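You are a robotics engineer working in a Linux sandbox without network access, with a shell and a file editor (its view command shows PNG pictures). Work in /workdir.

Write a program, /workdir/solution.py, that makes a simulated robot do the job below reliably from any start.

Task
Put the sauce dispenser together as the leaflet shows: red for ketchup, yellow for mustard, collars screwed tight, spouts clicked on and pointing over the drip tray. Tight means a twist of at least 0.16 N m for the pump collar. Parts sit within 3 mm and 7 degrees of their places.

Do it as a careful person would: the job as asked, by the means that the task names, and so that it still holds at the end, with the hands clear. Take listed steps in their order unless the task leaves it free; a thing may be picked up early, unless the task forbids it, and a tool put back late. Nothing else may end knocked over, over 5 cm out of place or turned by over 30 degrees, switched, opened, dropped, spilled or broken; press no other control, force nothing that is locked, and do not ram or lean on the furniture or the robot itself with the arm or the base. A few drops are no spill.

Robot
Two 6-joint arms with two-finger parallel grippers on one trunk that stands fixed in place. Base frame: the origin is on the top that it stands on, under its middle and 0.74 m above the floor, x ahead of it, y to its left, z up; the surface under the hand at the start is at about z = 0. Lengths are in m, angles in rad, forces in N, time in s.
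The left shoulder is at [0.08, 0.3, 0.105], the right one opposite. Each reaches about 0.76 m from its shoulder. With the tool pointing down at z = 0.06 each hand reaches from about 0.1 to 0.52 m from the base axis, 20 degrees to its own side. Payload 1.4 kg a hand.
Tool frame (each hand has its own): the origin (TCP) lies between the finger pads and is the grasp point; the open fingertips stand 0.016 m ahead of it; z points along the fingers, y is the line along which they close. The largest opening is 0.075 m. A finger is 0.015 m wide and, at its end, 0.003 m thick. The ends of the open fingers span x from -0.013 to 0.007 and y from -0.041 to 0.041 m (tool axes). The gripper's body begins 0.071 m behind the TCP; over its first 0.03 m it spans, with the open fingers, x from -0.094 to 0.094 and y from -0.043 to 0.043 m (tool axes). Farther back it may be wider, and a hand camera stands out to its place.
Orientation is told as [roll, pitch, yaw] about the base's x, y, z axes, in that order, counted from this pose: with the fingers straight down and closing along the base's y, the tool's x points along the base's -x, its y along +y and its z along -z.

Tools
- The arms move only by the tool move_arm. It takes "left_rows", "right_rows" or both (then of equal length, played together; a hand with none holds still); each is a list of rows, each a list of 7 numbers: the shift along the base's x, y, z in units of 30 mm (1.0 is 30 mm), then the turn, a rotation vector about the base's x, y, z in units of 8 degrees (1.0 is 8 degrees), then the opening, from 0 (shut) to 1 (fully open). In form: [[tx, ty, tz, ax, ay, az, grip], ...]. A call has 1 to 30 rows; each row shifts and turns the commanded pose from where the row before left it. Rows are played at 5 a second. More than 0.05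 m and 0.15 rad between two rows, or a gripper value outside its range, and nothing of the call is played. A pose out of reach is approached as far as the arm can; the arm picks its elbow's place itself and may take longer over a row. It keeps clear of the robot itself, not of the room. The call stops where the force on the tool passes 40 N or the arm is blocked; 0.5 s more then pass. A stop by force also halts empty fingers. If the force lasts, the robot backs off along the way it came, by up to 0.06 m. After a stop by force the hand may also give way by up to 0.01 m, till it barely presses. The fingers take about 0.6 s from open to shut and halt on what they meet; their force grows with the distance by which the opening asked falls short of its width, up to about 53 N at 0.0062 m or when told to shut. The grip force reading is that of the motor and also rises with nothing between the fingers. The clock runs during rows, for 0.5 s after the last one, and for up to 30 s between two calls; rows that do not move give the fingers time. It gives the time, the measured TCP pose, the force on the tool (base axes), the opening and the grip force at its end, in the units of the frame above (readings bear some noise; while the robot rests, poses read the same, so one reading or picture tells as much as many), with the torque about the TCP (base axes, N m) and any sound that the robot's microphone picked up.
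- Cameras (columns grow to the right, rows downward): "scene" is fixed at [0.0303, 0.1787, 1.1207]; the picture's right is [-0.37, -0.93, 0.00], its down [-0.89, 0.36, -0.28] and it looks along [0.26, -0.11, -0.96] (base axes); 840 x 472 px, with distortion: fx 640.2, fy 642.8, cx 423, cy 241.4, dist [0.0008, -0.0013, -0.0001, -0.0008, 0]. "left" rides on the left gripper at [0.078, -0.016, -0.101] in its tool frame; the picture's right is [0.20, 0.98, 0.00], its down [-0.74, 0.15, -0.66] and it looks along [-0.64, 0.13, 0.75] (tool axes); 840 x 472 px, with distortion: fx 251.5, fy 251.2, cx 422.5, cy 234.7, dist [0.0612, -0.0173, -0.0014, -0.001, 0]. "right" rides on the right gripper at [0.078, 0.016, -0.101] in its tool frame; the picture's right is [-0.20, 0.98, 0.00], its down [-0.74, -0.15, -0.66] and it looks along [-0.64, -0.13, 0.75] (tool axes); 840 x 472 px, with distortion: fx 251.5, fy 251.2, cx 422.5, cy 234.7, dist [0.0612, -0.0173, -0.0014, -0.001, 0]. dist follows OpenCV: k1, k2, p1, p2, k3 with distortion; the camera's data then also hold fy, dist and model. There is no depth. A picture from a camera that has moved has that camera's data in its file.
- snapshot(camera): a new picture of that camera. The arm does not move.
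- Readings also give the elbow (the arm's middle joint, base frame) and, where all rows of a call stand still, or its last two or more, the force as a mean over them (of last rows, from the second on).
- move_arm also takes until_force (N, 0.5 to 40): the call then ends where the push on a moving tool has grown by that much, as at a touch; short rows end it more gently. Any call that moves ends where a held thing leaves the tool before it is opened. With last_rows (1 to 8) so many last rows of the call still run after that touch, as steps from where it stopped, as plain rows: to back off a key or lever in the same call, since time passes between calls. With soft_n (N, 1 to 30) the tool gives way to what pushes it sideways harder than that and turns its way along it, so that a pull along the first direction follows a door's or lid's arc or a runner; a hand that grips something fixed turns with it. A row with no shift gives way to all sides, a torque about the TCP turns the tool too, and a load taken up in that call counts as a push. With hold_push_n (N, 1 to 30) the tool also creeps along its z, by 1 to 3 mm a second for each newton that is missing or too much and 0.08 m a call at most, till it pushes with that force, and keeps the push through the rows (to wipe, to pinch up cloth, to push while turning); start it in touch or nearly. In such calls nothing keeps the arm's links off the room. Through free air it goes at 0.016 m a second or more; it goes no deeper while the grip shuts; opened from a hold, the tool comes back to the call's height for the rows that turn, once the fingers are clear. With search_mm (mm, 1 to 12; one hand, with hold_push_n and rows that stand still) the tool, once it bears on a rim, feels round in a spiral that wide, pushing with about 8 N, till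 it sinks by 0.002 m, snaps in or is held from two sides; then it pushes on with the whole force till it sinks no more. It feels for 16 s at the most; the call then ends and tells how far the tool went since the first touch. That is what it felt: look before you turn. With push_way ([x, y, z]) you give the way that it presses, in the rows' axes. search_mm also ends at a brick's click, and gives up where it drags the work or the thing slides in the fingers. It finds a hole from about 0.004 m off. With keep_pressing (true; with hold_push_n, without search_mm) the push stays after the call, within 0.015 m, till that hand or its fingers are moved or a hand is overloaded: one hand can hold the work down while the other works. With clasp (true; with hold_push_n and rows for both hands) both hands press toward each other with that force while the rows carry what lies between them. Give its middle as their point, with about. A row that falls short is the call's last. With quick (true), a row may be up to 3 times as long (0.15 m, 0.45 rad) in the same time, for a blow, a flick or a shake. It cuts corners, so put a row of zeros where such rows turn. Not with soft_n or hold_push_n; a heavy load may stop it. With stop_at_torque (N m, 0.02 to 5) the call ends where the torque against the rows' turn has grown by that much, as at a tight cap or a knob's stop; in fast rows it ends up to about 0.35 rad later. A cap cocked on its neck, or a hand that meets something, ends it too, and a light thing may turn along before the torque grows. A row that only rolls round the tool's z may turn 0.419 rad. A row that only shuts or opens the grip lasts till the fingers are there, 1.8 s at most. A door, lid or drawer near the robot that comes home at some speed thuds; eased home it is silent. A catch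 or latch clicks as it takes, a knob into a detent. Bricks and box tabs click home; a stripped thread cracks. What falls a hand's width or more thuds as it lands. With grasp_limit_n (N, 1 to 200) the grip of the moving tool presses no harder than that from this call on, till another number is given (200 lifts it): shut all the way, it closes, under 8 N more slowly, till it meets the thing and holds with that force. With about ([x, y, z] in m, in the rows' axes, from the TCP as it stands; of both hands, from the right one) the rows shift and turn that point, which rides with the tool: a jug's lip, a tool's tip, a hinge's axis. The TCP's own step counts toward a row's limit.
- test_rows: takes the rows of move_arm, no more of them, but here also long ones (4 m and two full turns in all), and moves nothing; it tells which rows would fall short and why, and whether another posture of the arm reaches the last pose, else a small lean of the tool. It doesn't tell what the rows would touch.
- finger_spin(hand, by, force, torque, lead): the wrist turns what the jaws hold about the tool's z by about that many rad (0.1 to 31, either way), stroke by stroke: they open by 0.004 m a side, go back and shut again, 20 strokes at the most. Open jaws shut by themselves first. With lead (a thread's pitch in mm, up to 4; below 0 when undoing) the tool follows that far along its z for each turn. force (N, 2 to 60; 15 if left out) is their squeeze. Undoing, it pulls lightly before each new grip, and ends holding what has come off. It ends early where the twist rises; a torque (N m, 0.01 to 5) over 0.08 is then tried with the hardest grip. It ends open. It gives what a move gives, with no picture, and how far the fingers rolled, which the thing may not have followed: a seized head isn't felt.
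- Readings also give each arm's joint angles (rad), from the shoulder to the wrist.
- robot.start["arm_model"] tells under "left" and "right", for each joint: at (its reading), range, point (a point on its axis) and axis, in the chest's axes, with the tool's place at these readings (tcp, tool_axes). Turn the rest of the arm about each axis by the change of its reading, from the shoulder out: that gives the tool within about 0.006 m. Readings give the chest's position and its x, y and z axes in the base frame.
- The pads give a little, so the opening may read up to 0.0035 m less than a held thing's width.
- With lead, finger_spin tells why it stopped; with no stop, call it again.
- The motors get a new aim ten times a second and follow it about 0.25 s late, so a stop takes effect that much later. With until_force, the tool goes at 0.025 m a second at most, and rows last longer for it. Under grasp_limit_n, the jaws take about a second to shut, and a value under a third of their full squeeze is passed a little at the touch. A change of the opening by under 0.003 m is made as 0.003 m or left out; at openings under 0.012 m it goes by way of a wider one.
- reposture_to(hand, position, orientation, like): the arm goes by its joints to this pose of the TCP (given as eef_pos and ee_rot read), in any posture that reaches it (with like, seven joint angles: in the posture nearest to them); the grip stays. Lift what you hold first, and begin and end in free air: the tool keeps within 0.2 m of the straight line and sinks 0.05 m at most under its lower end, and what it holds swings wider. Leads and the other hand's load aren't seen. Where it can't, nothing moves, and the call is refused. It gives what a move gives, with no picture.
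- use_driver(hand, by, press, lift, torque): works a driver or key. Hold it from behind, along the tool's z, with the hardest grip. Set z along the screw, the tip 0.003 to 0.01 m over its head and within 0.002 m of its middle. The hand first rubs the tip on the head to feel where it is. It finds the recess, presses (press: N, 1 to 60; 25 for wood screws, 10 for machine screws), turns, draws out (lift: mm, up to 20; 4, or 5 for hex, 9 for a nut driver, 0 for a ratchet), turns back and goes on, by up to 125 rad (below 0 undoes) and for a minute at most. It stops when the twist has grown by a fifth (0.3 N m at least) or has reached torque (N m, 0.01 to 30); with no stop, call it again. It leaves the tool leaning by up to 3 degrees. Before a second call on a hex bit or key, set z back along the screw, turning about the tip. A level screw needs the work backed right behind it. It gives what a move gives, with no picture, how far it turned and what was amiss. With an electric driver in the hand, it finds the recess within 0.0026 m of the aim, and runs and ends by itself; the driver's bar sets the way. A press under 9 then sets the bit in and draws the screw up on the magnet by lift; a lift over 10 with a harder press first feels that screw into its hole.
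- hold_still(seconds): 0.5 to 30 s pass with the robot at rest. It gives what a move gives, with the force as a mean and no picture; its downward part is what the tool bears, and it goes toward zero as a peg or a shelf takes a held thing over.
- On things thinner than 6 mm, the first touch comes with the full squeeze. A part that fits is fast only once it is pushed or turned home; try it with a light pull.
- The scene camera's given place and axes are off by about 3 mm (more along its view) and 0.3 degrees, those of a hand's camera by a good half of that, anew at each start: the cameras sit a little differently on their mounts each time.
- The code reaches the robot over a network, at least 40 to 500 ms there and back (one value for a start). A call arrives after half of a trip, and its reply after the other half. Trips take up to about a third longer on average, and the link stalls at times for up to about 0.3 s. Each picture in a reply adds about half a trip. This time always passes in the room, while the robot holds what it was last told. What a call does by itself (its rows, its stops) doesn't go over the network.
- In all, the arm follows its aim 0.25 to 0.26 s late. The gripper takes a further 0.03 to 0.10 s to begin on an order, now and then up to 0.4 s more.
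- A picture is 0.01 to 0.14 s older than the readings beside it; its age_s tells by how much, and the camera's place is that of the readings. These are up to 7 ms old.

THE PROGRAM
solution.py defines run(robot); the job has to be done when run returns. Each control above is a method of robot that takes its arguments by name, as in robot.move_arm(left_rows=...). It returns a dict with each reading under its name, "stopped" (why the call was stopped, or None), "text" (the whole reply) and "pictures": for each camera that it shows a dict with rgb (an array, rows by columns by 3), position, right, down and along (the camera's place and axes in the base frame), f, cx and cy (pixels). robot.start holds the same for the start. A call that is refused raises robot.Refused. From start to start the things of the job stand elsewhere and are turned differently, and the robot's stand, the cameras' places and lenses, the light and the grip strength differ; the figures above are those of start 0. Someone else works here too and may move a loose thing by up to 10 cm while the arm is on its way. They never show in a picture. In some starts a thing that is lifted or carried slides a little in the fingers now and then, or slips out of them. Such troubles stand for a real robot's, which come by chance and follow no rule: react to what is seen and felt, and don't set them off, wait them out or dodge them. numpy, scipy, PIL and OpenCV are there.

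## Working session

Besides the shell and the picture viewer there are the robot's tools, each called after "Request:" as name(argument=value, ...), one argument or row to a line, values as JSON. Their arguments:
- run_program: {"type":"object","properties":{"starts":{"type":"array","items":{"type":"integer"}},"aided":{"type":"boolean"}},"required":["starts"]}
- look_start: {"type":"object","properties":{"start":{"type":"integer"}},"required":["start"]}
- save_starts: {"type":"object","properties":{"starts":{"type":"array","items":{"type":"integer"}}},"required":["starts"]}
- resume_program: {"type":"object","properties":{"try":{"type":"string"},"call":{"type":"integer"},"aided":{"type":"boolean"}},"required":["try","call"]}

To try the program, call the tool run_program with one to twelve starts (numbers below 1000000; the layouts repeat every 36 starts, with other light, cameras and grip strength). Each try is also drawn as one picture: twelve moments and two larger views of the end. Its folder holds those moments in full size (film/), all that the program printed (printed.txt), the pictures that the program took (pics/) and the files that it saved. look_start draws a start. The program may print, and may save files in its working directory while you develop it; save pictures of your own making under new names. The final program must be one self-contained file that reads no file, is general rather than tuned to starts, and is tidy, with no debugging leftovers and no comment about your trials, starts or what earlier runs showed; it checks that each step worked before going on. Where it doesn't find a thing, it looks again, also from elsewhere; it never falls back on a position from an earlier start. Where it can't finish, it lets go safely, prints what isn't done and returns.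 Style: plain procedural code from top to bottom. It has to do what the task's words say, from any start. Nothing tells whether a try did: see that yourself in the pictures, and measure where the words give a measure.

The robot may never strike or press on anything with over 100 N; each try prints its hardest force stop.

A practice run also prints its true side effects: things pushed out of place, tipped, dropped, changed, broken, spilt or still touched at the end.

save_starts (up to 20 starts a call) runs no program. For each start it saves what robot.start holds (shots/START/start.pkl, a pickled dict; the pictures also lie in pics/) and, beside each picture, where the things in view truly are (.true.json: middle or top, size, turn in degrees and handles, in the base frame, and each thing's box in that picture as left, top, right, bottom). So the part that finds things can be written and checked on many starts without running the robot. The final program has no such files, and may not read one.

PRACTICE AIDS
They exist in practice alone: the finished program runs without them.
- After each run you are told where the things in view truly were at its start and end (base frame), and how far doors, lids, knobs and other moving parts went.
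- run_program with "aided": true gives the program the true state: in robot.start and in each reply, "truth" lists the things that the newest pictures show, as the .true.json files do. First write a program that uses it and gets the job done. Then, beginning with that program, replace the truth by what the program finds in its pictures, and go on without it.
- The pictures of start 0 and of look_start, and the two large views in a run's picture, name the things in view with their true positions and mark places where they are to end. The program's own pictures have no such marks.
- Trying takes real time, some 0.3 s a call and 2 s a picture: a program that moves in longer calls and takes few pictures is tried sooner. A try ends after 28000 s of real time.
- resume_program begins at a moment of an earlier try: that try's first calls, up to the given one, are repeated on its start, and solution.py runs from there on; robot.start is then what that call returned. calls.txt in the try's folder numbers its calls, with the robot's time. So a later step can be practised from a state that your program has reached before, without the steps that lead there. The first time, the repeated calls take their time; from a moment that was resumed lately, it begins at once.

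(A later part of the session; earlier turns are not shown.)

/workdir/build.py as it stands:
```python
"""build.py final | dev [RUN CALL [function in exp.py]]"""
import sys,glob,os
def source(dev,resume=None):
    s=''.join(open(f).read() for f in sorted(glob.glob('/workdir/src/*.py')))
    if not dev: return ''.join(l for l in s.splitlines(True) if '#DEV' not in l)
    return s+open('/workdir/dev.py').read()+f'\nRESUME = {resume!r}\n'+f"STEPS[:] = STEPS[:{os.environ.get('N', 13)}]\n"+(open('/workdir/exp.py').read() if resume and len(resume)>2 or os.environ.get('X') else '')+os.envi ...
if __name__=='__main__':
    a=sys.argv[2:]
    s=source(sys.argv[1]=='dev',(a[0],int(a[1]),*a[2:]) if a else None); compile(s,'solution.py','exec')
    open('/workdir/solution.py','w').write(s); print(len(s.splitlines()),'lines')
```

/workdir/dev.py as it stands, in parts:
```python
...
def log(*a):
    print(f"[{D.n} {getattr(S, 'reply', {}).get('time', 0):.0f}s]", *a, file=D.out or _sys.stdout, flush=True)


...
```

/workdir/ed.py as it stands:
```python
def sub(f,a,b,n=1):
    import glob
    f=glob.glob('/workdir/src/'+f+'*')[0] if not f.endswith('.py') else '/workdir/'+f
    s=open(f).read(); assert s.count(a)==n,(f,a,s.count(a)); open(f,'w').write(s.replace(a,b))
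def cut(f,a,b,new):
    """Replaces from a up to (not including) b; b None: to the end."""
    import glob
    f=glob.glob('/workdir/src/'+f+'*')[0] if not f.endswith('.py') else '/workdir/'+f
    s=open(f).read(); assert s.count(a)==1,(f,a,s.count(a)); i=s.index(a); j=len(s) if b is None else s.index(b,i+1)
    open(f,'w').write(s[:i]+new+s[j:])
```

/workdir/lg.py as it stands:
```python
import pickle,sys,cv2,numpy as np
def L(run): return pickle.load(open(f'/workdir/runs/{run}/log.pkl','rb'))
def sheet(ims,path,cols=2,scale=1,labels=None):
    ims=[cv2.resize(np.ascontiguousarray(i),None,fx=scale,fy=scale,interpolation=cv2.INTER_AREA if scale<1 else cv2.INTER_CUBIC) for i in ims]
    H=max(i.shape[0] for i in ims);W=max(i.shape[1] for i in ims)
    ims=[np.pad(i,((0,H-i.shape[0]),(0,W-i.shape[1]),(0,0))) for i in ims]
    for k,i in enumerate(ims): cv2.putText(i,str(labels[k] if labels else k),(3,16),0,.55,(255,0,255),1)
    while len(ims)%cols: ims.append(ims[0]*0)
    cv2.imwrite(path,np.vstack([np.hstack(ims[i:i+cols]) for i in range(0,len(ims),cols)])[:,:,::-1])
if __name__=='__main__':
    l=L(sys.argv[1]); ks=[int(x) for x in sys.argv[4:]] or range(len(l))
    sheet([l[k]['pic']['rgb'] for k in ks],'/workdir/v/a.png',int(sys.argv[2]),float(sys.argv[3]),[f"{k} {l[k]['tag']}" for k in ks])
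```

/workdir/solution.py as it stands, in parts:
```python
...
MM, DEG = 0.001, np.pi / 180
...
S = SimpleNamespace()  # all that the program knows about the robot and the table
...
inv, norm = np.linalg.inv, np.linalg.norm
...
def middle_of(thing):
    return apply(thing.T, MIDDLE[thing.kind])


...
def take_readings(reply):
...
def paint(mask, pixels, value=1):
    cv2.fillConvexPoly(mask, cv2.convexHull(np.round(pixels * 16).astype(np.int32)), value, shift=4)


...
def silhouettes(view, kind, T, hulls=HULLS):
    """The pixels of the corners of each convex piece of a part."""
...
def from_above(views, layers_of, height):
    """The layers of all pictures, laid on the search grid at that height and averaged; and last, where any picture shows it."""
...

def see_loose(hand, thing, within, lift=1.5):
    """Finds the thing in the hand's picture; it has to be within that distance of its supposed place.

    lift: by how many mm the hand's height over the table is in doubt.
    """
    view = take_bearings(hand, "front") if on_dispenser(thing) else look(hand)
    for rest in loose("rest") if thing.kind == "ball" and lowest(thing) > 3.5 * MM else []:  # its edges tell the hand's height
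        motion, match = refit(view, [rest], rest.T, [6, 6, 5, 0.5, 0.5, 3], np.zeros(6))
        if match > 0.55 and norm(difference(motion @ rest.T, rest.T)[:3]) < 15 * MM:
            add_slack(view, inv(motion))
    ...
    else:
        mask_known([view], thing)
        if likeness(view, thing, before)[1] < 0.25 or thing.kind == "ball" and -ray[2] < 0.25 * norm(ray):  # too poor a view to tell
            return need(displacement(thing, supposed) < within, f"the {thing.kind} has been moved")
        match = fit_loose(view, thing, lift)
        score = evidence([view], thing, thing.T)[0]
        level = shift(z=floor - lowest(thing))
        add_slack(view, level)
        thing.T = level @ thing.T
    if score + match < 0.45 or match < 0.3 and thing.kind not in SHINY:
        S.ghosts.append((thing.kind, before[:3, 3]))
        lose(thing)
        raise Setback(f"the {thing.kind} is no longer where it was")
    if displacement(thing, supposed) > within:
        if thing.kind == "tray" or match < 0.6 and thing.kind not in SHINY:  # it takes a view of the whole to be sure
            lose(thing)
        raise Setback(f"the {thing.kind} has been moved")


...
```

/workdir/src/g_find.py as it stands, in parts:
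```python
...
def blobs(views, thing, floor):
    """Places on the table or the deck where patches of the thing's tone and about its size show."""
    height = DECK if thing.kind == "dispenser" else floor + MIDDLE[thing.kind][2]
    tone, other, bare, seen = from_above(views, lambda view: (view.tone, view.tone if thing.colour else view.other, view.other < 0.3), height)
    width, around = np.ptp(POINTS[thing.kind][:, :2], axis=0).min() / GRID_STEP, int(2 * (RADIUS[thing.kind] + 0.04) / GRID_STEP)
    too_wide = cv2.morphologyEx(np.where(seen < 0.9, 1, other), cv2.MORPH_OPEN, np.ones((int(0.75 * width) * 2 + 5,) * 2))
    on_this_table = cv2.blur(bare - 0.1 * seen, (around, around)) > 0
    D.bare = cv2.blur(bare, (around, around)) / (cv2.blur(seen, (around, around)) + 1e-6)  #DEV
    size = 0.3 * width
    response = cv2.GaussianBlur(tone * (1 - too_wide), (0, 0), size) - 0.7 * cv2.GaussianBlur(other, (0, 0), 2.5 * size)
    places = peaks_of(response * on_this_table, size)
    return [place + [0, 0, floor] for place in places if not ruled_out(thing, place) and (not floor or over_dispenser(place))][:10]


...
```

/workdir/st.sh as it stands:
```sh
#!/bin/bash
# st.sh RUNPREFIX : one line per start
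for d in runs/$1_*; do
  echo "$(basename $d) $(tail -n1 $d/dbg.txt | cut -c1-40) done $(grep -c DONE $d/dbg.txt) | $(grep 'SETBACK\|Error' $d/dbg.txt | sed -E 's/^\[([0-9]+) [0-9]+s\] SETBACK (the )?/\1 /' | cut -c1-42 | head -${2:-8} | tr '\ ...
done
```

```bash
cd /workdir && cat > e.py <<'E'
from ed import *
sub('j_','''def see_loose(hand, thing, within, lift=1.5):
''','''def shows_coils(view, spring):
    """Whether the spring's silhouette is streaked light and dark in a close picture."""
    mask, brightness = np.zeros(view.robot.shape, np.uint8), np.log(view.image.mean(2) + 6)
    for pixels in silhouettes(view, "spring", spring.T):
        paint(mask, pixels)
    blurred = cv2.GaussianBlur(brightness, (0, 0), 3 * MM * view.f[0] / norm(middle_of(spring) - view.T[:3, 3]))
    streaks = abs(brightness - blurred)[(mask > 0) & view.free]
    log("  coils", len(streaks) and round(float(np.median(streaks)), 3))  #DEV
    return len(streaks) < 200 or np.median(streaks) > 0.065


def see_loose(hand, thing, within, lift=1.5):
''')
sub('j_','''        thing.T = level @ thing.T
    log("  loose"''','''        thing.T = level @ thing.T
        if thing.kind == "spring" and not shows_coils(view, thing):
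            score = match = 0
    log("  loose"''')
sub('g_','''    tone, other, bare, seen = from_above(views, lambda view: (view.tone, view.tone if thing.colour else view.other, view.other < 0.3), height)
''','''    tone, other, bare, seen = from_above(views, lambda v: (v.tone, v.tone if thing.colour else v.other, v.other < 0.3), height)
''')
E
python3 e.py; python3 build.py final; awk 'length>138 {print FILENAME": "FNR": "length": "$0}' solution.py; N=7 python3 build.py dev
```

```text
2644 lines
solution.py: 766: 139:         fits += [refine(view, things, frame, np.multiply(doubt, 2), other, reaches) for other in likely_starts(view, things, frame, doubt)]
solution.py: 936: 140: HEADINGS = {"dispenser": np.arange(0, 360, 30), "spout": np.arange(0, 360, 8), "tray": np.arange(0, 180, 12), "rest": np.arange(0, 180, 20)}
solution.py: 2120: 142:     take_readings(S.robot.move_arm(**{hand + "_rows": [[0.0] * 6 + [S.grip[hand]]] * 5}, hold_push_n=5, search_mm=width, push_way=[0, 0, -1]))
2862 lines
```

Request:
run_program(
  starts=[322,178,214,250,182,218,179,320,177],
  aided=true,
)

```text
start 322: the program ran to its end; ended at 822 s after 435 calls; force stops 0; side effects: none; picture: runs/061_start322/film.png
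truly, at the start (base frame, m): sauce dispenser middle [0.256, 0.42, 0.052], turned -91.0 degrees; drip tray middle [0.38, 0.706, 0.011], turned 29.0 degrees; pump barrel middle [0.21, 0.739, 0.049], turned 154.0 degrees; valve ball middle [0.135, 0.165, 0.01], turned 154.0 degrees; pump spring middle [0.107, 0.459, 0.02], turned 108.0 degrees; pump plunger middle [0.349, -0.001, 0.04], turned 2.0 degrees; pump barrel middle [0.398, 0.344, 0.049], turned 49.0 degrees; valve ball middle [0.253, 0.115, 0.01], turned 60.0 degrees; pump spring middle [0.194, 0.204, 0.02], turned -116.0 degrees; pump plunger middle [0.212, 0.586, 0.04], turned 87.0 degrees; pump collar middle [0.405, 0.474, 0.02], turned 155.0 degrees; pump spout middle [0.183, 0.657, 0.015], turned 95.0 degrees; pump collar middle [0.34, 0.224, 0.02], turned -175.0 degrees; pump spout middle [0.111, 0.053, 0.015], turned -45.0 degrees; leaflet middle [0.571, 0.34, 0.133], turned -89.0 degrees; ball rest middle [0.38, 0.09, 0.007], turned -90.0 degrees
truly, at the end (base frame, m): sauce dispenser middle [0.255, 0.42, 0.052], turned -91.0 degrees; drip tray middle [0.204, 0.421, 0.015], turned 88.0 degrees; pump barrel middle [0.285, 0.359, 0.078], turned 99.0 degrees; pump spring middle [0.286, 0.359, 0.075], turned 11.0 degrees; pump plunger middle [0.349, -0.001, 0.04], turned 2.0 degrees; pump barrel middle [0.288, 0.479, 0.078], turned 80.0 degrees; pump plunger middle [0.212, 0.586, 0.04], turned 87.0 degrees; pump collar middle [0.405, 0.474, 0.02], turned 155.0 degrees; pump spout middle [0.183, 0.657, 0.015], turned 95.0 degrees; pump collar middle [0.34, 0.224, 0.02], turned -175.0 degrees; pump spout middle [0.111, 0.053, 0.015], turned -45.0 degrees; leaflet middle [0.571, 0.34, 0.133],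 turned -89.0 degrees
The dispenser is put together.

start 178: the program ran to its end; ended at 613 s after 383 calls; force stops 0; side effects: none; picture: runs/061_start178/film.png
truly, at the start (base frame, m): sauce dispenser middle [0.256, 0.42, 0.052], turned -91.0 degrees; drip tray middle [0.38, 0.706, 0.011], turned 29.0 degrees; pump barrel middle [0.21, 0.739, 0.049], turned 154.0 degrees; valve ball middle [0.135, 0.165, 0.01], turned 154.0 degrees; pump spring middle [0.107, 0.459, 0.02], turned 108.0 degrees; pump plunger middle [0.349, -0.001, 0.04], turned 2.0 degrees; pump barrel middle [0.398, 0.344, 0.049], turned 49.0 degrees; valve ball middle [0.253, 0.115, 0.01], turned 60.0 degrees; pump spring middle [0.194, 0.204, 0.02], turned -116.0 degrees; pump plunger middle [0.212, 0.586, 0.04], turned 87.0 degrees; pump collar middle [0.405, 0.474, 0.02], turned 155.0 degrees; pump spout middle [0.183, 0.657, 0.015], turned 95.0 degrees; pump collar middle [0.34, 0.224, 0.02], turned -175.0 degrees; pump spout middle [0.111, 0.053, 0.015], turned -45.0 degrees; leaflet middle [0.571, 0.34, 0.133], turned -89.0 degrees; ball rest middle [0.38, 0.09, 0.007], turned -90.0 degrees
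truly, at the end (base frame, m): sauce dispenser middle [0.256, 0.42, 0.052], turned -91.0 degrees; drip tray middle [0.204, 0.42, 0.015], turned 88.0 degrees; pump barrel middle [0.285, 0.359, 0.078], turned 101.0 degrees; pump spring middle [0.284, 0.359, 0.075], turned 11.0 degrees; pump plunger middle [0.349, -0.001, 0.04], turned 2.0 degrees; pump barrel middle [0.287, 0.478, 0.078], turned 83.0 degrees; pump plunger middle [0.212, 0.586, 0.04], turned 87.0 degrees; pump collar middle [0.405, 0.474, 0.02], turned 155.0 degrees; pump spout middle [0.183, 0.657, 0.015], turned 95.0 degrees; pump collar middle [0.34, 0.224, 0.02], turned -175.0 degrees; pump spout middle [0.111, 0.053, 0.015], turned -45.0 degrees
The dispenser is put together.

start 214: the program ran to its end; ended at 671 s after 365 calls; force stops 0; side effects: none; picture: runs/061_start214/film.png
truly, at the start (base frame, m): sauce dispenser middle [0.256, 0.42, 0.052], turned -91.0 degrees; drip tray middle [0.38, 0.706, 0.011], turned 29.0 degrees; pump barrel middle [0.21, 0.739, 0.049], turned 154.0 degrees; valve ball middle [0.135, 0.165, 0.01], turned 154.0 degrees; pump spring middle [0.107, 0.459, 0.02], turned 108.0 degrees; pump plunger middle [0.349, -0.001, 0.04], turned 2.0 degrees; pump barrel middle [0.398, 0.344, 0.049], turned 49.0 degrees; valve ball middle [0.253, 0.115, 0.01], turned 60.0 degrees; pump spring middle [0.194, 0.204, 0.02], turned -116.0 degrees; pump plunger middle [0.212, 0.586, 0.04], turned 87.0 degrees; pump collar middle [0.405, 0.474, 0.02], turned 155.0 degrees; pump spout middle [0.183, 0.657, 0.015], turned 95.0 degrees; pump collar middle [0.34, 0.224, 0.02], turned -175.0 degrees; pump spout middle [0.111, 0.053, 0.015], turned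 -45.0 degrees; leaflet middle [0.571, 0.34, 0.133], turned -89.0 degrees; ball rest middle [0.38, 0.09, 0.007], turned -90.0 degrees
truly, at the end (base frame, m): sauce dispenser middle [0.255, 0.42, 0.052], turned -91.0 degrees; drip tray middle [0.203, 0.421, 0.015], turned 88.0 degrees; pump barrel middle [0.287, 0.478, 0.078], turned 116.0 degrees; pump spring middle [0.287, 0.479, 0.075], turned 29.0 degrees; pump plunger middle [0.349, -0.001, 0.04], turned 2.0 degrees; pump barrel middle [0.284, 0.359, 0.078], turned 71.0 degrees; pump spring middle [0.284, 0.359, 0.075], turned -91.0 degrees; pump plunger middle [0.212, 0.586, 0.04], turned 87.0 degrees; pump collar middle [0.405, 0.474, 0.02], turned 155.0 degrees; pump spout middle [0.183, 0.657, 0.015], turned 95.0 degrees; pump collar middle [0.34, 0.224, 0.02], turned -175.0 degrees; pump spout middle [0.111, 0.053, 0.015], turned -45.0 degrees
Setback: the tray slipped out of the fingers
The dispenser is put together.

start 250: the program ran to its end; ended at 624 s after 340 calls; force stops 0; side effects: none; picture: runs/061_start250/film.png
truly, at the start (base frame, m): sauce dispenser middle [0.256, 0.42, 0.052], turned -91.0 degrees; drip tray middle [0.38, 0.706, 0.011], turned 29.0 degrees; pump barrel middle [0.21, 0.739, 0.049], turned 154.0 degrees; valve ball middle [0.135, 0.165, 0.01], turned 154.0 degrees; pump spring middle [0.107, 0.459, 0.02], turned 108.0 degrees; pump plunger middle [0.349, -0.001, 0.04], turned 2.0 degrees; pump barrel middle [0.398, 0.344, 0.049], turned 49.0 degrees; valve ball middle [0.253, 0.115, 0.01], turned 60.0 degrees; pump spring middle [0.194, 0.204, 0.02], turned -116.0 degrees; pump plunger middle [0.212, 0.586, 0.04], turned 87.0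 degrees; pump collar middle [0.405, 0.474, 0.02], turned 155.0 degrees; pump spout middle [0.183, 0.657, 0.015], turned 95.0 degrees; pump collar middle [0.34, 0.224, 0.02], turned -175.0 degrees; pump spout middle [0.111, 0.053, 0.015], turned -45.0 degrees; leaflet middle [0.571, 0.34, 0.133], turned -89.0 degrees; ball rest middle [0.38, 0.09, 0.007], turned -90.0 degrees
truly, at the end (base frame, m): sauce dispenser middle [0.256, 0.42, 0.052], turned -91.0 degrees; drip tray middle [0.204, 0.42, 0.015], turned 88.0 degrees; pump barrel middle [0.288, 0.478, 0.078], turned 116.0 degrees; pump plunger middle [0.349, -0.001, 0.04], turned 2.0 degrees; pump barrel middle [0.285, 0.359, 0.078], turned 71.0 degrees; pump spring middle [0.284, 0.359, 0.075], turned -100.0 degrees; pump plunger middle [0.212, 0.586, 0.04], turned 87.0 degrees; pump collar middle [0.405, 0.474, 0.02], turned 155.0 degrees; pump spout middle [0.183, 0.657, 0.015], turned 95.0 degrees; pump collar middle [0.34, 0.224, 0.02], turned -175.0 degrees; pump spout middle [0.111, 0.053, 0.015], turned -45.0 degrees
The dispenser is put together.

start 182: the program ran to its end; ended at 703 s after 429 calls; force stops 0; side effects: none; picture: runs/061_start182/film.png
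truly, at the start (base frame, m): sauce dispenser middle [0.273, 0.333, 0.052], turned -92.0 degrees; drip tray middle [0.326, 0.67, 0.011], turned 89.0 degrees; pump barrel middle [0.428, 0.368, 0.049], turned 97.0 degrees; valve ball middle [0.385, -0.064, 0.01], turned 117.0 degrees; pump spring middle [0.29, 0.519, 0.02], turned -116.0 degrees; pump plunger middle [0.146, 0.418, 0.04], turned 174.0 degrees; pump barrel middle [0.47, -0.003, 0.049], turned -79.0 degrees; valve ball middle [0.28, 0.135, 0.01], turned -170.0 degrees; pump spring middle [0.402, 0.237, 0.02], turned 176.0 degrees; pump plunger middle [0.371, 0.514, 0.04], turned -26.0 degrees; pump collar middle [0.025, 0.561, 0.02], turned 24.0 degrees; pump spout middle [0.091, 0.704, 0.015], turned -69.0 degrees; pump collar middle [0.313, -0.066, 0.02], turned 34.0 degrees; pump spout middle [0.073, 0.146, 0.015], turned -114.0 degrees; leaflet middle [0.623, 0.328, 0.133], turned -90.0 degrees; yellow mustard refill middle [0.63, -0.3, 0.13], turned -85.0 degrees
truly, at the end (base frame, m): sauce dispenser middle [0.273, 0.333, 0.052], turned -92.0 degrees; drip tray middle [0.222, 0.336, 0.015], turned -91.0 degrees; pump barrel middle [0.305, 0.391, 0.078], turned 106.0 degrees; pump spring middle [0.305, 0.391, 0.075], turned -133.0 degrees; pump barrel middle [0.302, 0.272, 0.078], turned -45.0 degrees; pump spring middle [0.301, 0.272, 0.075], turned 156.0 degrees; pump plunger middle [0.371, 0.514, 0.04], turned -26.0 degrees; pump collar middle [0.025, 0.561, 0.02], turned 24.0 degrees; pump spout middle [0.091, 0.704, 0.015], turned -69.0 degrees; pump collar middle [0.313, -0.066, 0.02], turned 34.0 degrees; pump spout middle [0.073, 0.146, 0.015], turned -114.0 degrees
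Setback: the tray is no longer where it was
Setback: no free way for the arm
The dispenser is put together.

start 218: the program ran to its end; ended at 528 s after 348 calls; force stops 0; side effects: none; picture: runs/061_start218/film.png
truly, at the start (base frame, m): sauce dispenser middle [0.273, 0.333, 0.052], turned -92.0 degrees; drip tray middle [0.326, 0.67, 0.011], turned 89.0 degrees; pump barrel middle [0.428, 0.368, 0.049], turned 97.0 degrees; valve ball middle [0.385, -0.064, 0.01], turned 117.0 degrees; pump spring middle [0.29, 0.519, 0.02], turned -116.0 degrees; pump plunger middle [0.146, 0.418, 0.04], turned 174.0 degrees; pump barrel middle [0.47, -0.003, 0.049], turned -79.0 degrees; valve ball middle [0.28, 0.135, 0.01], turned -170.0 degrees; pump spring middle [0.402, 0.237, 0.02], turned 176.0 degrees; pump plunger middle [0.371, 0.514, 0.04], turned -26.0 degrees; pump collar middle [0.025, 0.561, 0.02], turned 24.0 degrees; pump spout middle [0.091, 0.704, 0.015], turned -69.0 degrees; pump collar middle [0.313, -0.066, 0.02], turned 34.0 degrees; pump spout middle [0.073, 0.146, 0.015], turned -114.0 degrees; leaflet middle [0.623, 0.328, 0.133], turned -90.0 degrees; yellow mustard refill middle [0.63, -0.3, 0.13], turned -85.0 degrees
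truly, at the end (base frame, m): sauce dispenser middle [0.273, 0.333, 0.052], turned -92.0 degrees; drip tray middle [0.222, 0.333, 0.015], turned 87.0 degrees; pump barrel middle [0.306, 0.391, 0.078], turned 107.0 degrees; pump spring middle [0.305, 0.391, 0.075], turned -136.0 degrees; pump barrel middle [0.302, 0.272, 0.078], turned -44.0 degrees; pump spring middle [0.302, 0.272, 0.075], turned 151.0 degrees; pump plunger middle [0.371, 0.514, 0.04], turned -26.0 degrees; pump collar middle [0.025, 0.561, 0.02], turned 24.0 degrees; pump spout middle [0.091, 0.704, 0.015], turned -69.0 degrees; pump collar middle [0.313, -0.066, 0.02], turned 34.0 degrees; pump spout middle [0.073, 0.146, 0.015], turned -114.0 degrees
The dispenser is put together.

start 179: the program ran to its end; ended at 627 s after 383 calls; force stops 0; side effects: none; picture: runs/061_start179/film.png
truly, at the start (base frame, m): sauce dispenser middle [0.374, 0.132, 0.052], turned -50.0 degrees; drip tray middle [0.553, 0.165, 0.011], turned -91.0 degrees; pump barrel middle [0.292, 0.515, 0.049], turned -45.0 degrees; valve ball middle [0.479, -0.2, 0.024], turned -3.0 degrees; pump spring middle [0.196, 0.205, 0.02], turned -134.0 degrees; pump plunger middle [0.206, -0.103, 0.04], turned -172.0 degrees; pump barrel middle [0.402, -0.089, 0.049], turned -76.0 degrees; valve ball middle [0.531, -0.137, 0.01], turned -78.0 degrees; pump spring middle [0.545, -0.032, 0.02], turned 166.0 degrees; pump plunger middle [0.612, 0.44, 0.04], turned 168.0 degrees; pump collar middle [0.414, 0.477, 0.02], turned -91.0 degrees; pump spout middle [0.385, 0.354, 0.015], turned -18.0 degrees; pump collar middle [0.443, -0.283, 0.02], turned -60.0 degrees; pump spout middle [0.304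, -0.183, 0.015], turned -105.0 degrees; ball rest middle [0.471, -0.157, 0.007], turned -89.0 degrees; leaflet middle [0.71, 0.104, 0.133], turned -94.0 degrees
truly, at the end (base frame, m): sauce dispenser middle [0.374, 0.132, 0.052], turned -50.0 degrees; drip tray middle [0.333, 0.1, 0.015], turned -50.0 degrees; pump barrel middle [0.359, 0.199, 0.078], turned -100.0 degrees; pump spring middle [0.358, 0.199, 0.075], turned -160.0 degrees; pump plunger middle [0.206, -0.103, 0.04], turned -172.0 degrees; pump barrel middle [0.436, 0.106, 0.078], turned -47.0 degrees; pump spring middle [0.436, 0.105, 0.075], turned 152.0 degrees; pump plunger middle [0.612, 0.44, 0.04], turned 168.0 degrees; pump collar middle [0.414, 0.477, 0.02], turned -91.0 degrees; pump spout middle [0.385, 0.354, 0.015], turned -18.0 degrees; pump collar middle [0.443, -0.283, 0.02], turned -60.0 degrees; pump spout middle [0.304, -0.183, 0.015], turned -105.0 degrees
The dispenser is put together.

start 320: the program ran to its end; ended at 775 s after 553 calls; force stops 0; side effects: none; picture: runs/061_start320/film.png
truly, at the start (base frame, m): sauce dispenser middle [0.2, 0.045, 0.052], turned 13.0 degrees; drip tray middle [0.502, 0.451, 0.011], turned -32.0 degrees; pump barrel middle [0.49, 0.24, 0.049], turned -101.0 degrees; valve ball middle [0.469, -0.054, 0.01], turned -156.0 degrees; pump spring middle [0.466, 0.345, 0.02], turned -61.0 degrees; pump plunger middle [0.269, -0.103, 0.04], turned -44.0 degrees; pump barrel middle [0.397, -0.024, 0.049], turned -135.0 degrees; valve ball middle [0.547, -0.329, 0.01], turned 135.0 degrees; pump spring middle [0.342, -0.107, 0.02], turned -134.0 degrees; pump plunger middle [0.423, 0.173, 0.04], turned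 -125.0 degrees; pump collar middle [0.365, 0.242, 0.02], turned -82.0 degrees; pump spout middle [0.492, 0.063, 0.015], turned 41.0 degrees; pump collar middle [0.357, -0.221, 0.02], turned 119.0 degrees; pump spout middle [0.553, -0.135, 0.015], turned 171.0 degrees; ball rest middle [0.48, -0.26, 0.007], turned -90.0 degrees; leaflet middle [0.704, 0.086, 0.133], turned -93.0 degrees
truly, at the end (base frame, m): sauce dispenser middle [0.2, 0.045, 0.052], turned 13.0 degrees; drip tray middle [0.211, -0.007, 0.015], turned -167.0 degrees; pump barrel middle [0.134, 0.064, 0.078], turned -176.0 degrees; valve ball middle [0.135, 0.064, 0.043], turned -93.0 degrees; pump spring middle [0.134, 0.064, 0.075], turned -136.0 degrees; pump plunger middle [0.269, -0.103, 0.04], turned -44.0 degrees; pump barrel middle [0.251, 0.088, 0.078], turned -140.0 degrees; pump spring middle [0.251, 0.089, 0.075], turned -93.0 degrees; pump plunger middle [0.423, 0.173, 0.04], turned -125.0 degrees; pump collar middle [0.365, 0.242, 0.02], turned -82.0 degrees; pump spout middle [0.492, 0.063, 0.015], turned 41.0 degrees; pump collar middle [0.357, -0.221, 0.02], turned 119.0 degrees; pump spout middle [0.553, -0.135, 0.015], turned 171.0 degrees
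Setback: the tray won't go into its recess
Setback: the barrel slipped out of the fingers
The dispenser is put together.

start 177: the program ran to its end; ended at 662 s after 374 calls; force stops 0; side effects: none; picture: runs/061_start177/film.png
truly, at the start (base frame, m): sauce dispenser middle [0.232, 0.063, 0.052], turned -45.0 degrees; drip tray middle [0.271, 0.208, 0.011], turned 136.0 degrees; pump barrel middle [0.112, -0.075, 0.049], turned -149.0 degrees; valve ball middle [0.56, 0.016, 0.01], turned -69.0 degrees; pump spring middle [0.426, 0.124, 0.02], turned 42.0 degrees; pump plunger middle [0.395, -0.109, 0.04], turned -12.0 degrees; pump barrel middle [0.323, -0.124, 0.049], turned 44.0 degrees; valve ball middle [0.595, -0.169, 0.01], turned -177.0 degrees; pump spring middle [0.402, -0.002, 0.02], turned -94.0 degrees; pump plunger middle [0.1, 0.02, 0.04], turned -173.0 degrees; pump collar middle [0.158, 0.369, 0.02], turned -172.0 degrees; pump spout middle [-0.072, 0.082, 0.015], turned 98.0 degrees; pump collar middle [0.445, -0.185, 0.02], turned 76.0 degrees; pump spout middle [0.475, 0.074, 0.015], turned 159.0 degrees; leaflet middle [0.473, 0.317, 0.133], turned -44.0 degrees; ball rest middle [0.523, -0.057, 0.007], turned -45.0 degrees
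truly, at the end (base frame, m): sauce dispenser middle [0.232, 0.063, 0.052], turned -45.0 degrees; drip tray middle [0.197, 0.024, 0.015], turned 135.0 degrees; pump barrel middle [0.211, 0.128, 0.078], turned -111.0 degrees; pump spring middle [0.211, 0.128, 0.075], turned 30.0 degrees; pump plunger middle [0.395, -0.109, 0.04], turned -12.0 degrees; pump barrel middle [0.296, 0.043, 0.078], turned 64.0 degrees; pump spring middle [0.295, 0.042, 0.075], turned -74.0 degrees; pump plunger middle [0.1, 0.02, 0.04], turned -173.0 degrees; pump collar middle [0.158, 0.369, 0.02], turned -172.0 degrees; pump spout middle [-0.072, 0.082, 0.015], turned 98.0 degrees; pump collar middle [0.445, -0.185, 0.02], turned 76.0 degrees; pump spout middle [0.475, 0.074, 0.015], turned 159.0 degrees; leaflet middle [0.473, 0.317, 0.133], turned -44.0 degrees; utensil crock middle [0.078, 0.757, 0.085], turned -49.0 degrees
Setback: the tray is no longer where it was
The dispenser is put together.
```

```bash
cd /workdir; ./st.sh 061; grep -h "coils" runs/061*/dbg.txt | awk '{print $4}' | sort -n | tr '\n' ' '; echo; grep -h "MAP" runs/061*/dbg.txt | cut -c1-200 | grep -v "MAP \[\] missing \[\]"; grep -n "PICK\|Setback\|SETB\|no free\|found\|DONE\|lost\|loose" runs/061_start182/dbg.txt | sed -n '36,62p' | cut -c1-170
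```

```text
061_start177 [374 662s] cpu 89 rss 438 done 7 | 73 tray is no longer where it was;
061_start178 [383 613s] cpu 83 rss 431 done 7 | 
061_start179 [383 627s] cpu 82 rss 435 done 7 | 
061_start182 [429 703s] cpu 96 rss 448 done 7 | 75 tray is no longer where it was;119 no free way for the arm;
061_start214 [365 671s] cpu 82 rss 439 done 7 | 82 tray slipped out of the fingers;
061_start218 [348 528s] cpu 73 rss 440 done 7 | 
061_start250 [340 624s] cpu 78 rss 442 done 7 | 
061_start320 [553 775s] cpu 89 rss 449 done 7 | 176 tray won't go into its recess;277 barrel slipped out of the fingers;
061_start322 [435 822s] cpu 92 rss 524 done 7 | 
0.102 0.104 0.114 0.117 0.12 0.12 0.122 0.128 0.135 0.137 0.141 0.142 0.145 0.147 0.161 0.166 0.167 0.169 0.179 0.18 0.183 0.184 0.188 0.195 0.196 0.203 0.204 0.212 0.213 0.218 0.221 0.236 0.249 0.254 0.271 0.298 
[12 19s] MAP [('rest', None)] missing ['spout']
[34 67s] MAP [('rest', None)] missing ['spout']
[14 21s] MAP [('rest', None)] missing []
[14 22s] MAP [('spout', array([ 5.4, -5. ,  0. , -0.2])), ('rest', None), ('collar', array([ 5.8, -4.4,  0. ])), ('spring', array([ 7., -4.,  0.]))] missing ['ball']
[14 21s] MAP [('tray', array([ 6.9,  4.1,  1.2, -0.6])), ('plunger', array([-220.6,  -89.6,   -0. ])), ('spout', array([ 8.2,  7.3, -0. , -0.3])), ('rest', None), ('collar', array([6.1, 7.4, 0. ])), (
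[36 66s] MAP [('spout', array([ 5.5,  7.2,  0. , -0.2]))] missing []
[14 23s] MAP [('dispenser', array([-6.4, -3.1, -0. , -0.1])), ('tray', array([-7.7, -5.5,  1.2,  0.4])), ('spout', array([-8.4, -4.3, -0. ,  0.7])), ('rest', None), ('collar', array([-6.6, -3.5,  0. ]
[30 66s] MAP [('spout', array([-7.4,  1.8, -0. , -0.2]))] missing ['spring']
[14 20s] MAP [('plunger', array([-226.2,  -93.8,   -0. ])), ('rest', None)] missing []
[14 23s] MAP [('tray', array([ 2.3, -7. ,  1.2, -0.2])), ('rest', None), ('collar', array([ 0.4, -7.3,  0. ]))] missing []
[14 19s] MAP [('dispenser', array([ 7.6,  6. , -0. , -0.6])), ('tray', array([12. ,  5.6,  1.2, -0.1])), ('plunger', array([ 6.4,  5.5, -0. ])), ('plunger', array([ 9.4,  5.3, -0. ])), ('spout', array
[36 60s] MAP [('tray', array([ 7.6,  0.8,  1.2, -0.9]))] missing []
[14 23s] MAP [('tray', array([   8.5, -269.9,    1.3,   28.3])), ('plunger', array([-4.9, -8.1, -0. ])), ('spout', array([ 3.7,  7.7, -0. ,  8.5])), ('rest', None), ('barrel', array([ 6.4,  3.3, -0.5]
[36 71s] MAP [('plunger', array([-2. , -8.1,  0. ])), ('barrel', array([-5.4, -6.3, -0.5]))] missing ['spring']
[70 158s] MAP [] missing ['spring']
47:[75 171s]   loose tray -0.25 0.44 [18.745 -0.354  0.   ] err [-55.3  11.4   1.3   0.1]
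48:[75 171s] SETBACK the tray is no longer where it was
49:[101 216s]   found tray None [1.6  1.59] [0.405 0.66 ] err [ 2.4  2.2  1.2 -0.1]
50:[101 216s] PICK tray left 7.14 tilt 21 21 at [0.405 0.66 ] to [0.222 0.336 0.005] 
51:[107 231s]   loose tray 0.57 0.64 [0.034 1.132 0.   ] err [ 2.5  3.4  1.3 -0.2]
52:[111 236s]   loose tray 0.54 0.78 [-3.118  0.717  0.   ] err [-0.7  4.1  1.3  0.2]
55:[119 244s] SETBACK no free way for the arm
57:[160 332s]   found tray None [1.16 1.1 ] [ 0.166 -0.081] err [ 1.4 -2.7  1.3 -0.4]
58:[160 332s] PICK tray left 6.14 tilt 3 3 at [ 0.166 -0.081] to [0.222 0.336 0.005] 
60:[164 341s]   loose tray 0.59 0.75 [-6.225  0.247  0.   ] err [-4.9 -2.5  1.3 -0.6]
61:[168 346s]   loose tray 0.63 0.71 [0.538 0.464 0.   ] err [-4.3 -2.   1.3 -0.2]
89:[223 427s] DONE tray front
90:[224 427s] PICK barrel left 1.15 tilt 27 27 at [0.429 0.369] to [0.308 0.393 0.031] 
91:[227 436s]   loose barrel 0.49 0.87 [-1.368  1.675  0.   ] err [ 0.   2.7 -0.5]
92:[230 440s]   loose barrel 0.45 0.84 [-0.228 -0.027 -0.   ] err [-0.2  2.7 -0.5]
100:[256 473s] DONE barrel red
101:[257 473s] PICK barrel left 1.3 tilt 27 27 at [ 0.469 -0.002] to [0.303 0.273 0.031] 
102:[260 480s]   loose barrel 0.64 0.74 [-0.177  0.942  0.   ] err [-1.5  1.5 -0.5]
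103:[263 484s]   loose barrel 0.63 0.63 [-0.31   0.128  0.   ] err [-1.8  1.6 -0.5]
111:[290 521s] DONE barrel yellow
112:[291 521s] PICK ball left 1.13 tilt 3 21 at [0.28  0.136] to [0.308 0.393 0.133] 
113:[294 528s]   loose ball 0.63 0.65 [-0.427 -1.38   0.   ] err [-0.4 -0.4 -0.5]
115:[303 538s]   loose ball 0.52 0.51 [-0.329  0.421  0.   ] err [ 0.6 -1.  -0.5]
120:[320 564s] DONE ball red
121:[321 564s] PICK ball left 1.48 tilt 18 21 at [ 0.384 -0.063] to [0.303 0.273 0.132] 
122:[324 571s]   loose ball 0.65 0.79 [-1.09  -0.441  0.   ] err [-2.1  0.6 -0.5]
124:[334 582s]   loose ball 0.43 0.61 [1.398 0.675 0.   ] err [ 0.8  0.6 -0.5]
```

```bash
cd /workdir && grep -n "MAP\|found spring\|PICK\|lost" runs/061_start322/dbg.txt | cut -c1-150 | tail -22; sed -n 50,60p runs/061_start182/dbg.txt | cut -c1-200; grep "touch \|walls\|again\|SETB\|seated\|PICK tray\|lined" runs/061_start320/dbg.txt | head -24 | cut -c1-220; python3 show.py 061_start322 | cut -c1-700
```

```text
13:[14 23s]   found spring None [1.22] [0.198 0.204] err None
14:[14 23s] MAP [('tray', array([   8.5, -269.9,    1.3,   28.3])), ('plunger', array([-4.9, -8.1, -0. ])), ('spout', array([ 3.7,  7.7, -0. ,  8.5]))
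27:[36 71s]   found spring None [1.25 1.25] [0.196 0.208] err [2. 4. 0.]
31:[36 71s] MAP [('plunger', array([-2. , -8.1,  0. ])), ('barrel', array([-5.4, -6.3, -0.5]))] missing ['spring']
36:[70 158s]   found spring None [1.28 1.28] [0.194 0.206] err [0. 2. 0.]
37:[70 158s] MAP [] missing ['spring']
38:[113 278s]   found spring None [1.11] [0.108 0.46 ] err [1. 1. 0.]
39:[114 278s] PICK tray left 4.43 tilt 12 12 at [0.382 0.707] to [ 0.16 -0.04  0.  ] 
49:[149 359s] PICK tray left 1.96 tilt 9 9 at [ 0.159 -0.04 ] to [0.205 0.423 0.005] 
79:[209 471s] PICK barrel left 1.22 tilt 30 30 at [0.399 0.346] to [0.29  0.481 0.031] 
90:[244 527s] PICK barrel left 1.21 tilt 24 24 at [0.212 0.742] to [0.287 0.361 0.031] 
101:[286 592s] PICK ball left 1.13 tilt 6 21 at [0.253 0.116] to [0.29  0.481 0.132] 
110:[315 641s] PICK ball left 1.14 tilt 0 21 at [0.135 0.167] to [0.287 0.361 0.132] 
120:[343 689s] PICK spring left 1.2 tilt 12 12 at [0.194 0.206] to [0.29  0.481 0.108] 
136:[393 759s] PICK spring left 1.19 tilt 12 12 at [0.108 0.46 ] to [0.287 0.361 0.108] 
[101 216s] PICK tray left 7.14 tilt 21 21 at [0.405 0.66 ] to [0.222 0.336 0.005] 
[107 231s]   loose tray 0.57 0.64 [0.034 1.132 0.   ] err [ 2.5  3.4  1.3 -0.2]
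[111 236s]   loose tray 0.54 0.78 [-3.118  0.717  0.   ] err [-0.7  4.1  1.3  0.2]
[116 242s]   miss [-0.461  0.293 -0.384]
[119 244s]   lifted 2.1 held 0.68 0.75 [-0.352  0.279  0.284  0.149 -0.199 -0.407] err [ 0.5  3.5  1.2 -0.3]
[119 244s] SETBACK no free way for the arm
[132 278s]   set down [34.0, 33.1, 33.0, 31.5] [ 0.16  -0.079  0.004]
[160 332s]   found tray None [1.16 1.1 ] [ 0.166 -0.081] err [ 1.4 -2.7  1.3 -0.4]
[160 332s] PICK tray left 6.14 tilt 3 3 at [ 0.166 -0.081] to [0.222 0.336 0.005] 
[164 341s]     refit tray [0.5  0.48 0.73 0.75 0.56 0.46 0.75 0.48 0.48]
[164 341s]   loose tray 0.59 0.75 [-6.225  0.247  0.   ] err [-4.9 -2.5  1.3 -0.6]
[71 137s] PICK tray left 2.35 tilt 6 6 at [0.504 0.452] to [ 0.214 -0.004  0.005] 
[95 187s]   lined 2 3 0.9 bear 0.77 [-3.187 -0.662  1.955  0.321  0.001 -0.573] held 0.68 0.64 [-0.023 -0.04  -0.432 -0.363  0.717  0.012] rel (array([-0.9, -0.1,  0. ]), 14)
[104 194s]   touch [49.5, 48.6, 42.5, 40.1, 37.6, 36.6, 36.3] [-8.7 -4.6  6.6] (array([-0.8,  0.4,  0.4]), 15) ('drip tray', [0.219, -0.003, 0.029], 12.0, 15, [0.004, 0.055])
[119 222s]   walls -2.1597064604187697 3.086147906395879 None
[119 222s]   again None
[128 230s]   lined 1 4 0.8 bear 0.78 [-4.006 -0.868  1.789  0.277  0.045 -0.413] held 0.66 0.69 [-0.177 -0.005 -0.339  0.613 -0.253  0.122] rel (array([-1.4,  0.7, -0.5]), 14)
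[141 242s]   touch [50.4, 50.2, 46.1, 44.7, 43.4, 41.9, 40.4, 38.3, 38.2, 38.0, 37.7] [-16.1  -8.1   7.9] (array([-0.3,  0.3, -0.3]), 16) ('drip tray', [0.225, 0.002, 0.031], 12.0, 16, [0.004, 0.058])
[149 258s]   walls None None None
[149 258s]   again None
[157 264s]   lined 1 3 1.0 bear 0.79 [-2.625 -0.171  1.728  0.389 -0.003 -0.436] held 0.70 0.68 [-0.041 -0.099  0.259 -0.226 -0.135 -0.006] rel (array([-0.6, -0.3, -1.1]), 15)
[166 272s]   touch [48.9, 49.0, 45.3, 44.9, 40.3, 40.2, 39.8] [-15.6  -1.4   7.2] (array([-1. , -0.8, -0.7]), 17) ('drip tray', [0.226, -0.004, 0.034], 12.0, 17, [0.004, 0.064])
[174 287s]   walls None None None
[174 287s]   again None
[176 288s] SETBACK the tray won't go into its recess
[217 348s] PICK tray left 2.21 tilt 6 6 at [0.276 0.398] to [ 0.214 -0.004  0.005] 
[237 378s]   lined 1 2 1.0 bear 0.80 [-5.538 -1.756  1.431  0.16   0.402 -0.429] held 0.75 0.80 [-0.479 -0.019  0.025  0.276 -1.107 -0.297] rel (array([ 0.2, -0.3,  1.9]), 14)
[245 385s]   touch [43.7, 42.8, 35.7, 34.8, 34.4, 33.5] [-7.1 -6.2  4.9] (array([ 0.2, -0.7,  1.4]), 16) ('drip tray', [0.205, -0.004, 0.028], -167.0, 16, [0.004, 0.051])
[262 417s]   walls 3.9150389600958873 1.4346117496475685 -3.487782759057867
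[262 417s]   again 1.688517740995838
[266 422s]   seated 0.9 [ 1.501 -0.33   5.118  0.304 -0.025  0.008] bear 0.72 [-4.652 -2.287  1.279 -0.03   0.284 -0.332] ('drip tray', [0.211, -0.007, 0.015], -167.0, 0, [0.004, 0.026])
[277 439s] SETBACK the barrel slipped out of the fingers
[326 503s]   lined 2 4 1.0 bear 0.82 [-1.384 -0.951  1.218 -0.21   0.459  0.083] held 0.87 0.89 [-0.035  0.006  0.11   0.156  0.02  -0.005] rel (array([ 0.2, -1.1, -1.1]), 0)
[339 520s]   seated 0.86 [-0.13   0.132  0.134 -0.246  0.008 -0.   ] bear 0.81 [-1.05  -0.94   1.12  -0.413  0.435  0.028] ('pump barrel', [0.135, 0.064, 0.078], -177.0, 0, [0.029, 0.126])
[367 550s]   lined 2 7 0.2 bear 0.87 [-0.525 -0.148 -1.074 -0.175  0.198  0.113] held 0.86 0.85 [0.064 0.03  0.006 0.084 0.104 0.001] rel (array([-0.9, -0.5,  1.2]), 1)
9:scene 14:scene 75:around 78:around 83:around 88:around 93:around 98:around 103:around 108:around 113:around 0:survey 9:survey 14:survey 17:survey 20:survey 23:survey 28:survey 31:survey 34:survey 39:survey 42:survey 45:survey 48:survey 51:survey 56:survey 59:survey 62:survey 65:survey 68:survey 75:survey 78:survey 83:survey 88:survey 93:survey 98:survey 103:survey 108:survey 113:survey 120:loose 124:loose 133:held 152:loose 155:loose 161:held 165:high 171:hover 187:slid 208:seated 212:loose 215:loose 220:held 222:high 230:hover 243:seated 247:loose 251:loose 259:held 262:high 270:hover 285:seated 289:loose 299:loose 306:high 311:hover 314:seated 318:loose 326:loose 333:high 339:hover 342:s
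```

```bash
cd /workdir && cat > e.py <<'E'
from ed import *
sub('j_','''    take_readings(S.robot.move_arm(**{hand + "_rows": [[0.0] * 6 + [S.grip[hand]]] * 5}, hold_push_n=5, search_mm=width, push_way=[0, 0, -1]))
''','''    rows = {hand + "_rows": [[0.0] * 6 + [S.grip[hand]]] * 5}
    take_readings(S.robot.move_arm(**rows, hold_push_n=5, search_mm=width, push_way=[0, 0, -1]))
''')
E
python3 e.py; python3 build.py final; cp -r src old/src_062; cp solution.py old/solution_062.py; grep -n "DEV\|truth\|\bD\.\| log(\| mark(\|open(" solution.py | head; grep -n "#" solution.py | grep -v "# -----" | sed 's/.*#/#/' | cut -c1-120
```

```text
2645 lines
# all that the program knows about the robot and the table
# its middle line
# the others are mere edges
# with one end on something else
# Joints: base, shoulder, elbow, wrist pitch, wrist yaw, roll.
# how far a moving joint trails its command
# where the command lies when friction bears nothing
# the short pulse that just frees a joint
# how unevenly it then moves
# Calibration of an arm: joint offsets, shift of its base, shift and turn of its camera.
# Balls (x, y, z, radius in mm) that fill the robot. A finger's y counts from its pad.
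# what the last picture showed of an arm's remaining error
# by how many pixels a whole outline may look wider or narrower; a quarter for the rest
# neighbouring edge points err alike, so each counts for this much of a measurement
# these mirror their surroundings and show few true edges
# the command drifts in long, fast moves
# the latter holds the hand over tall things
# each with its holes or necks
# its sides may mirror the table, so its top counts for more
# a jolt may have thrown it out
# at the start, the tool is about where it is read
# for a toppled spout
# the latter turn it over
# across a toppled part's middle
# the height of the collar's foot where its bore meets the barrel
# a nearly stretched arm can't be placed finely
# a ball's place is best seen from above
# a camera that looks along the table can't tell how far away it is
# its edges are unsure, and so is its silhouette with more than the table behind it
# its edges tell the hand's height
# too poor a view to tell
# it takes a view of the whole to be sure
# it may have turned between the pads
# the other arm, behind it, masks its edges
# a stuck joint may pass for an early touch
# it would shoot away from a hasty grip that misses its middle
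# the fingertips are caught in a hole
# a search may twist a spring in the fingers
# friction would pass for a wall
# the corner may have come down on the ledge
# off the wall, with both ends kept down
# its short drop into the barrel is silent
# notes how the table looks to this camera
# it has most likely fallen in
```

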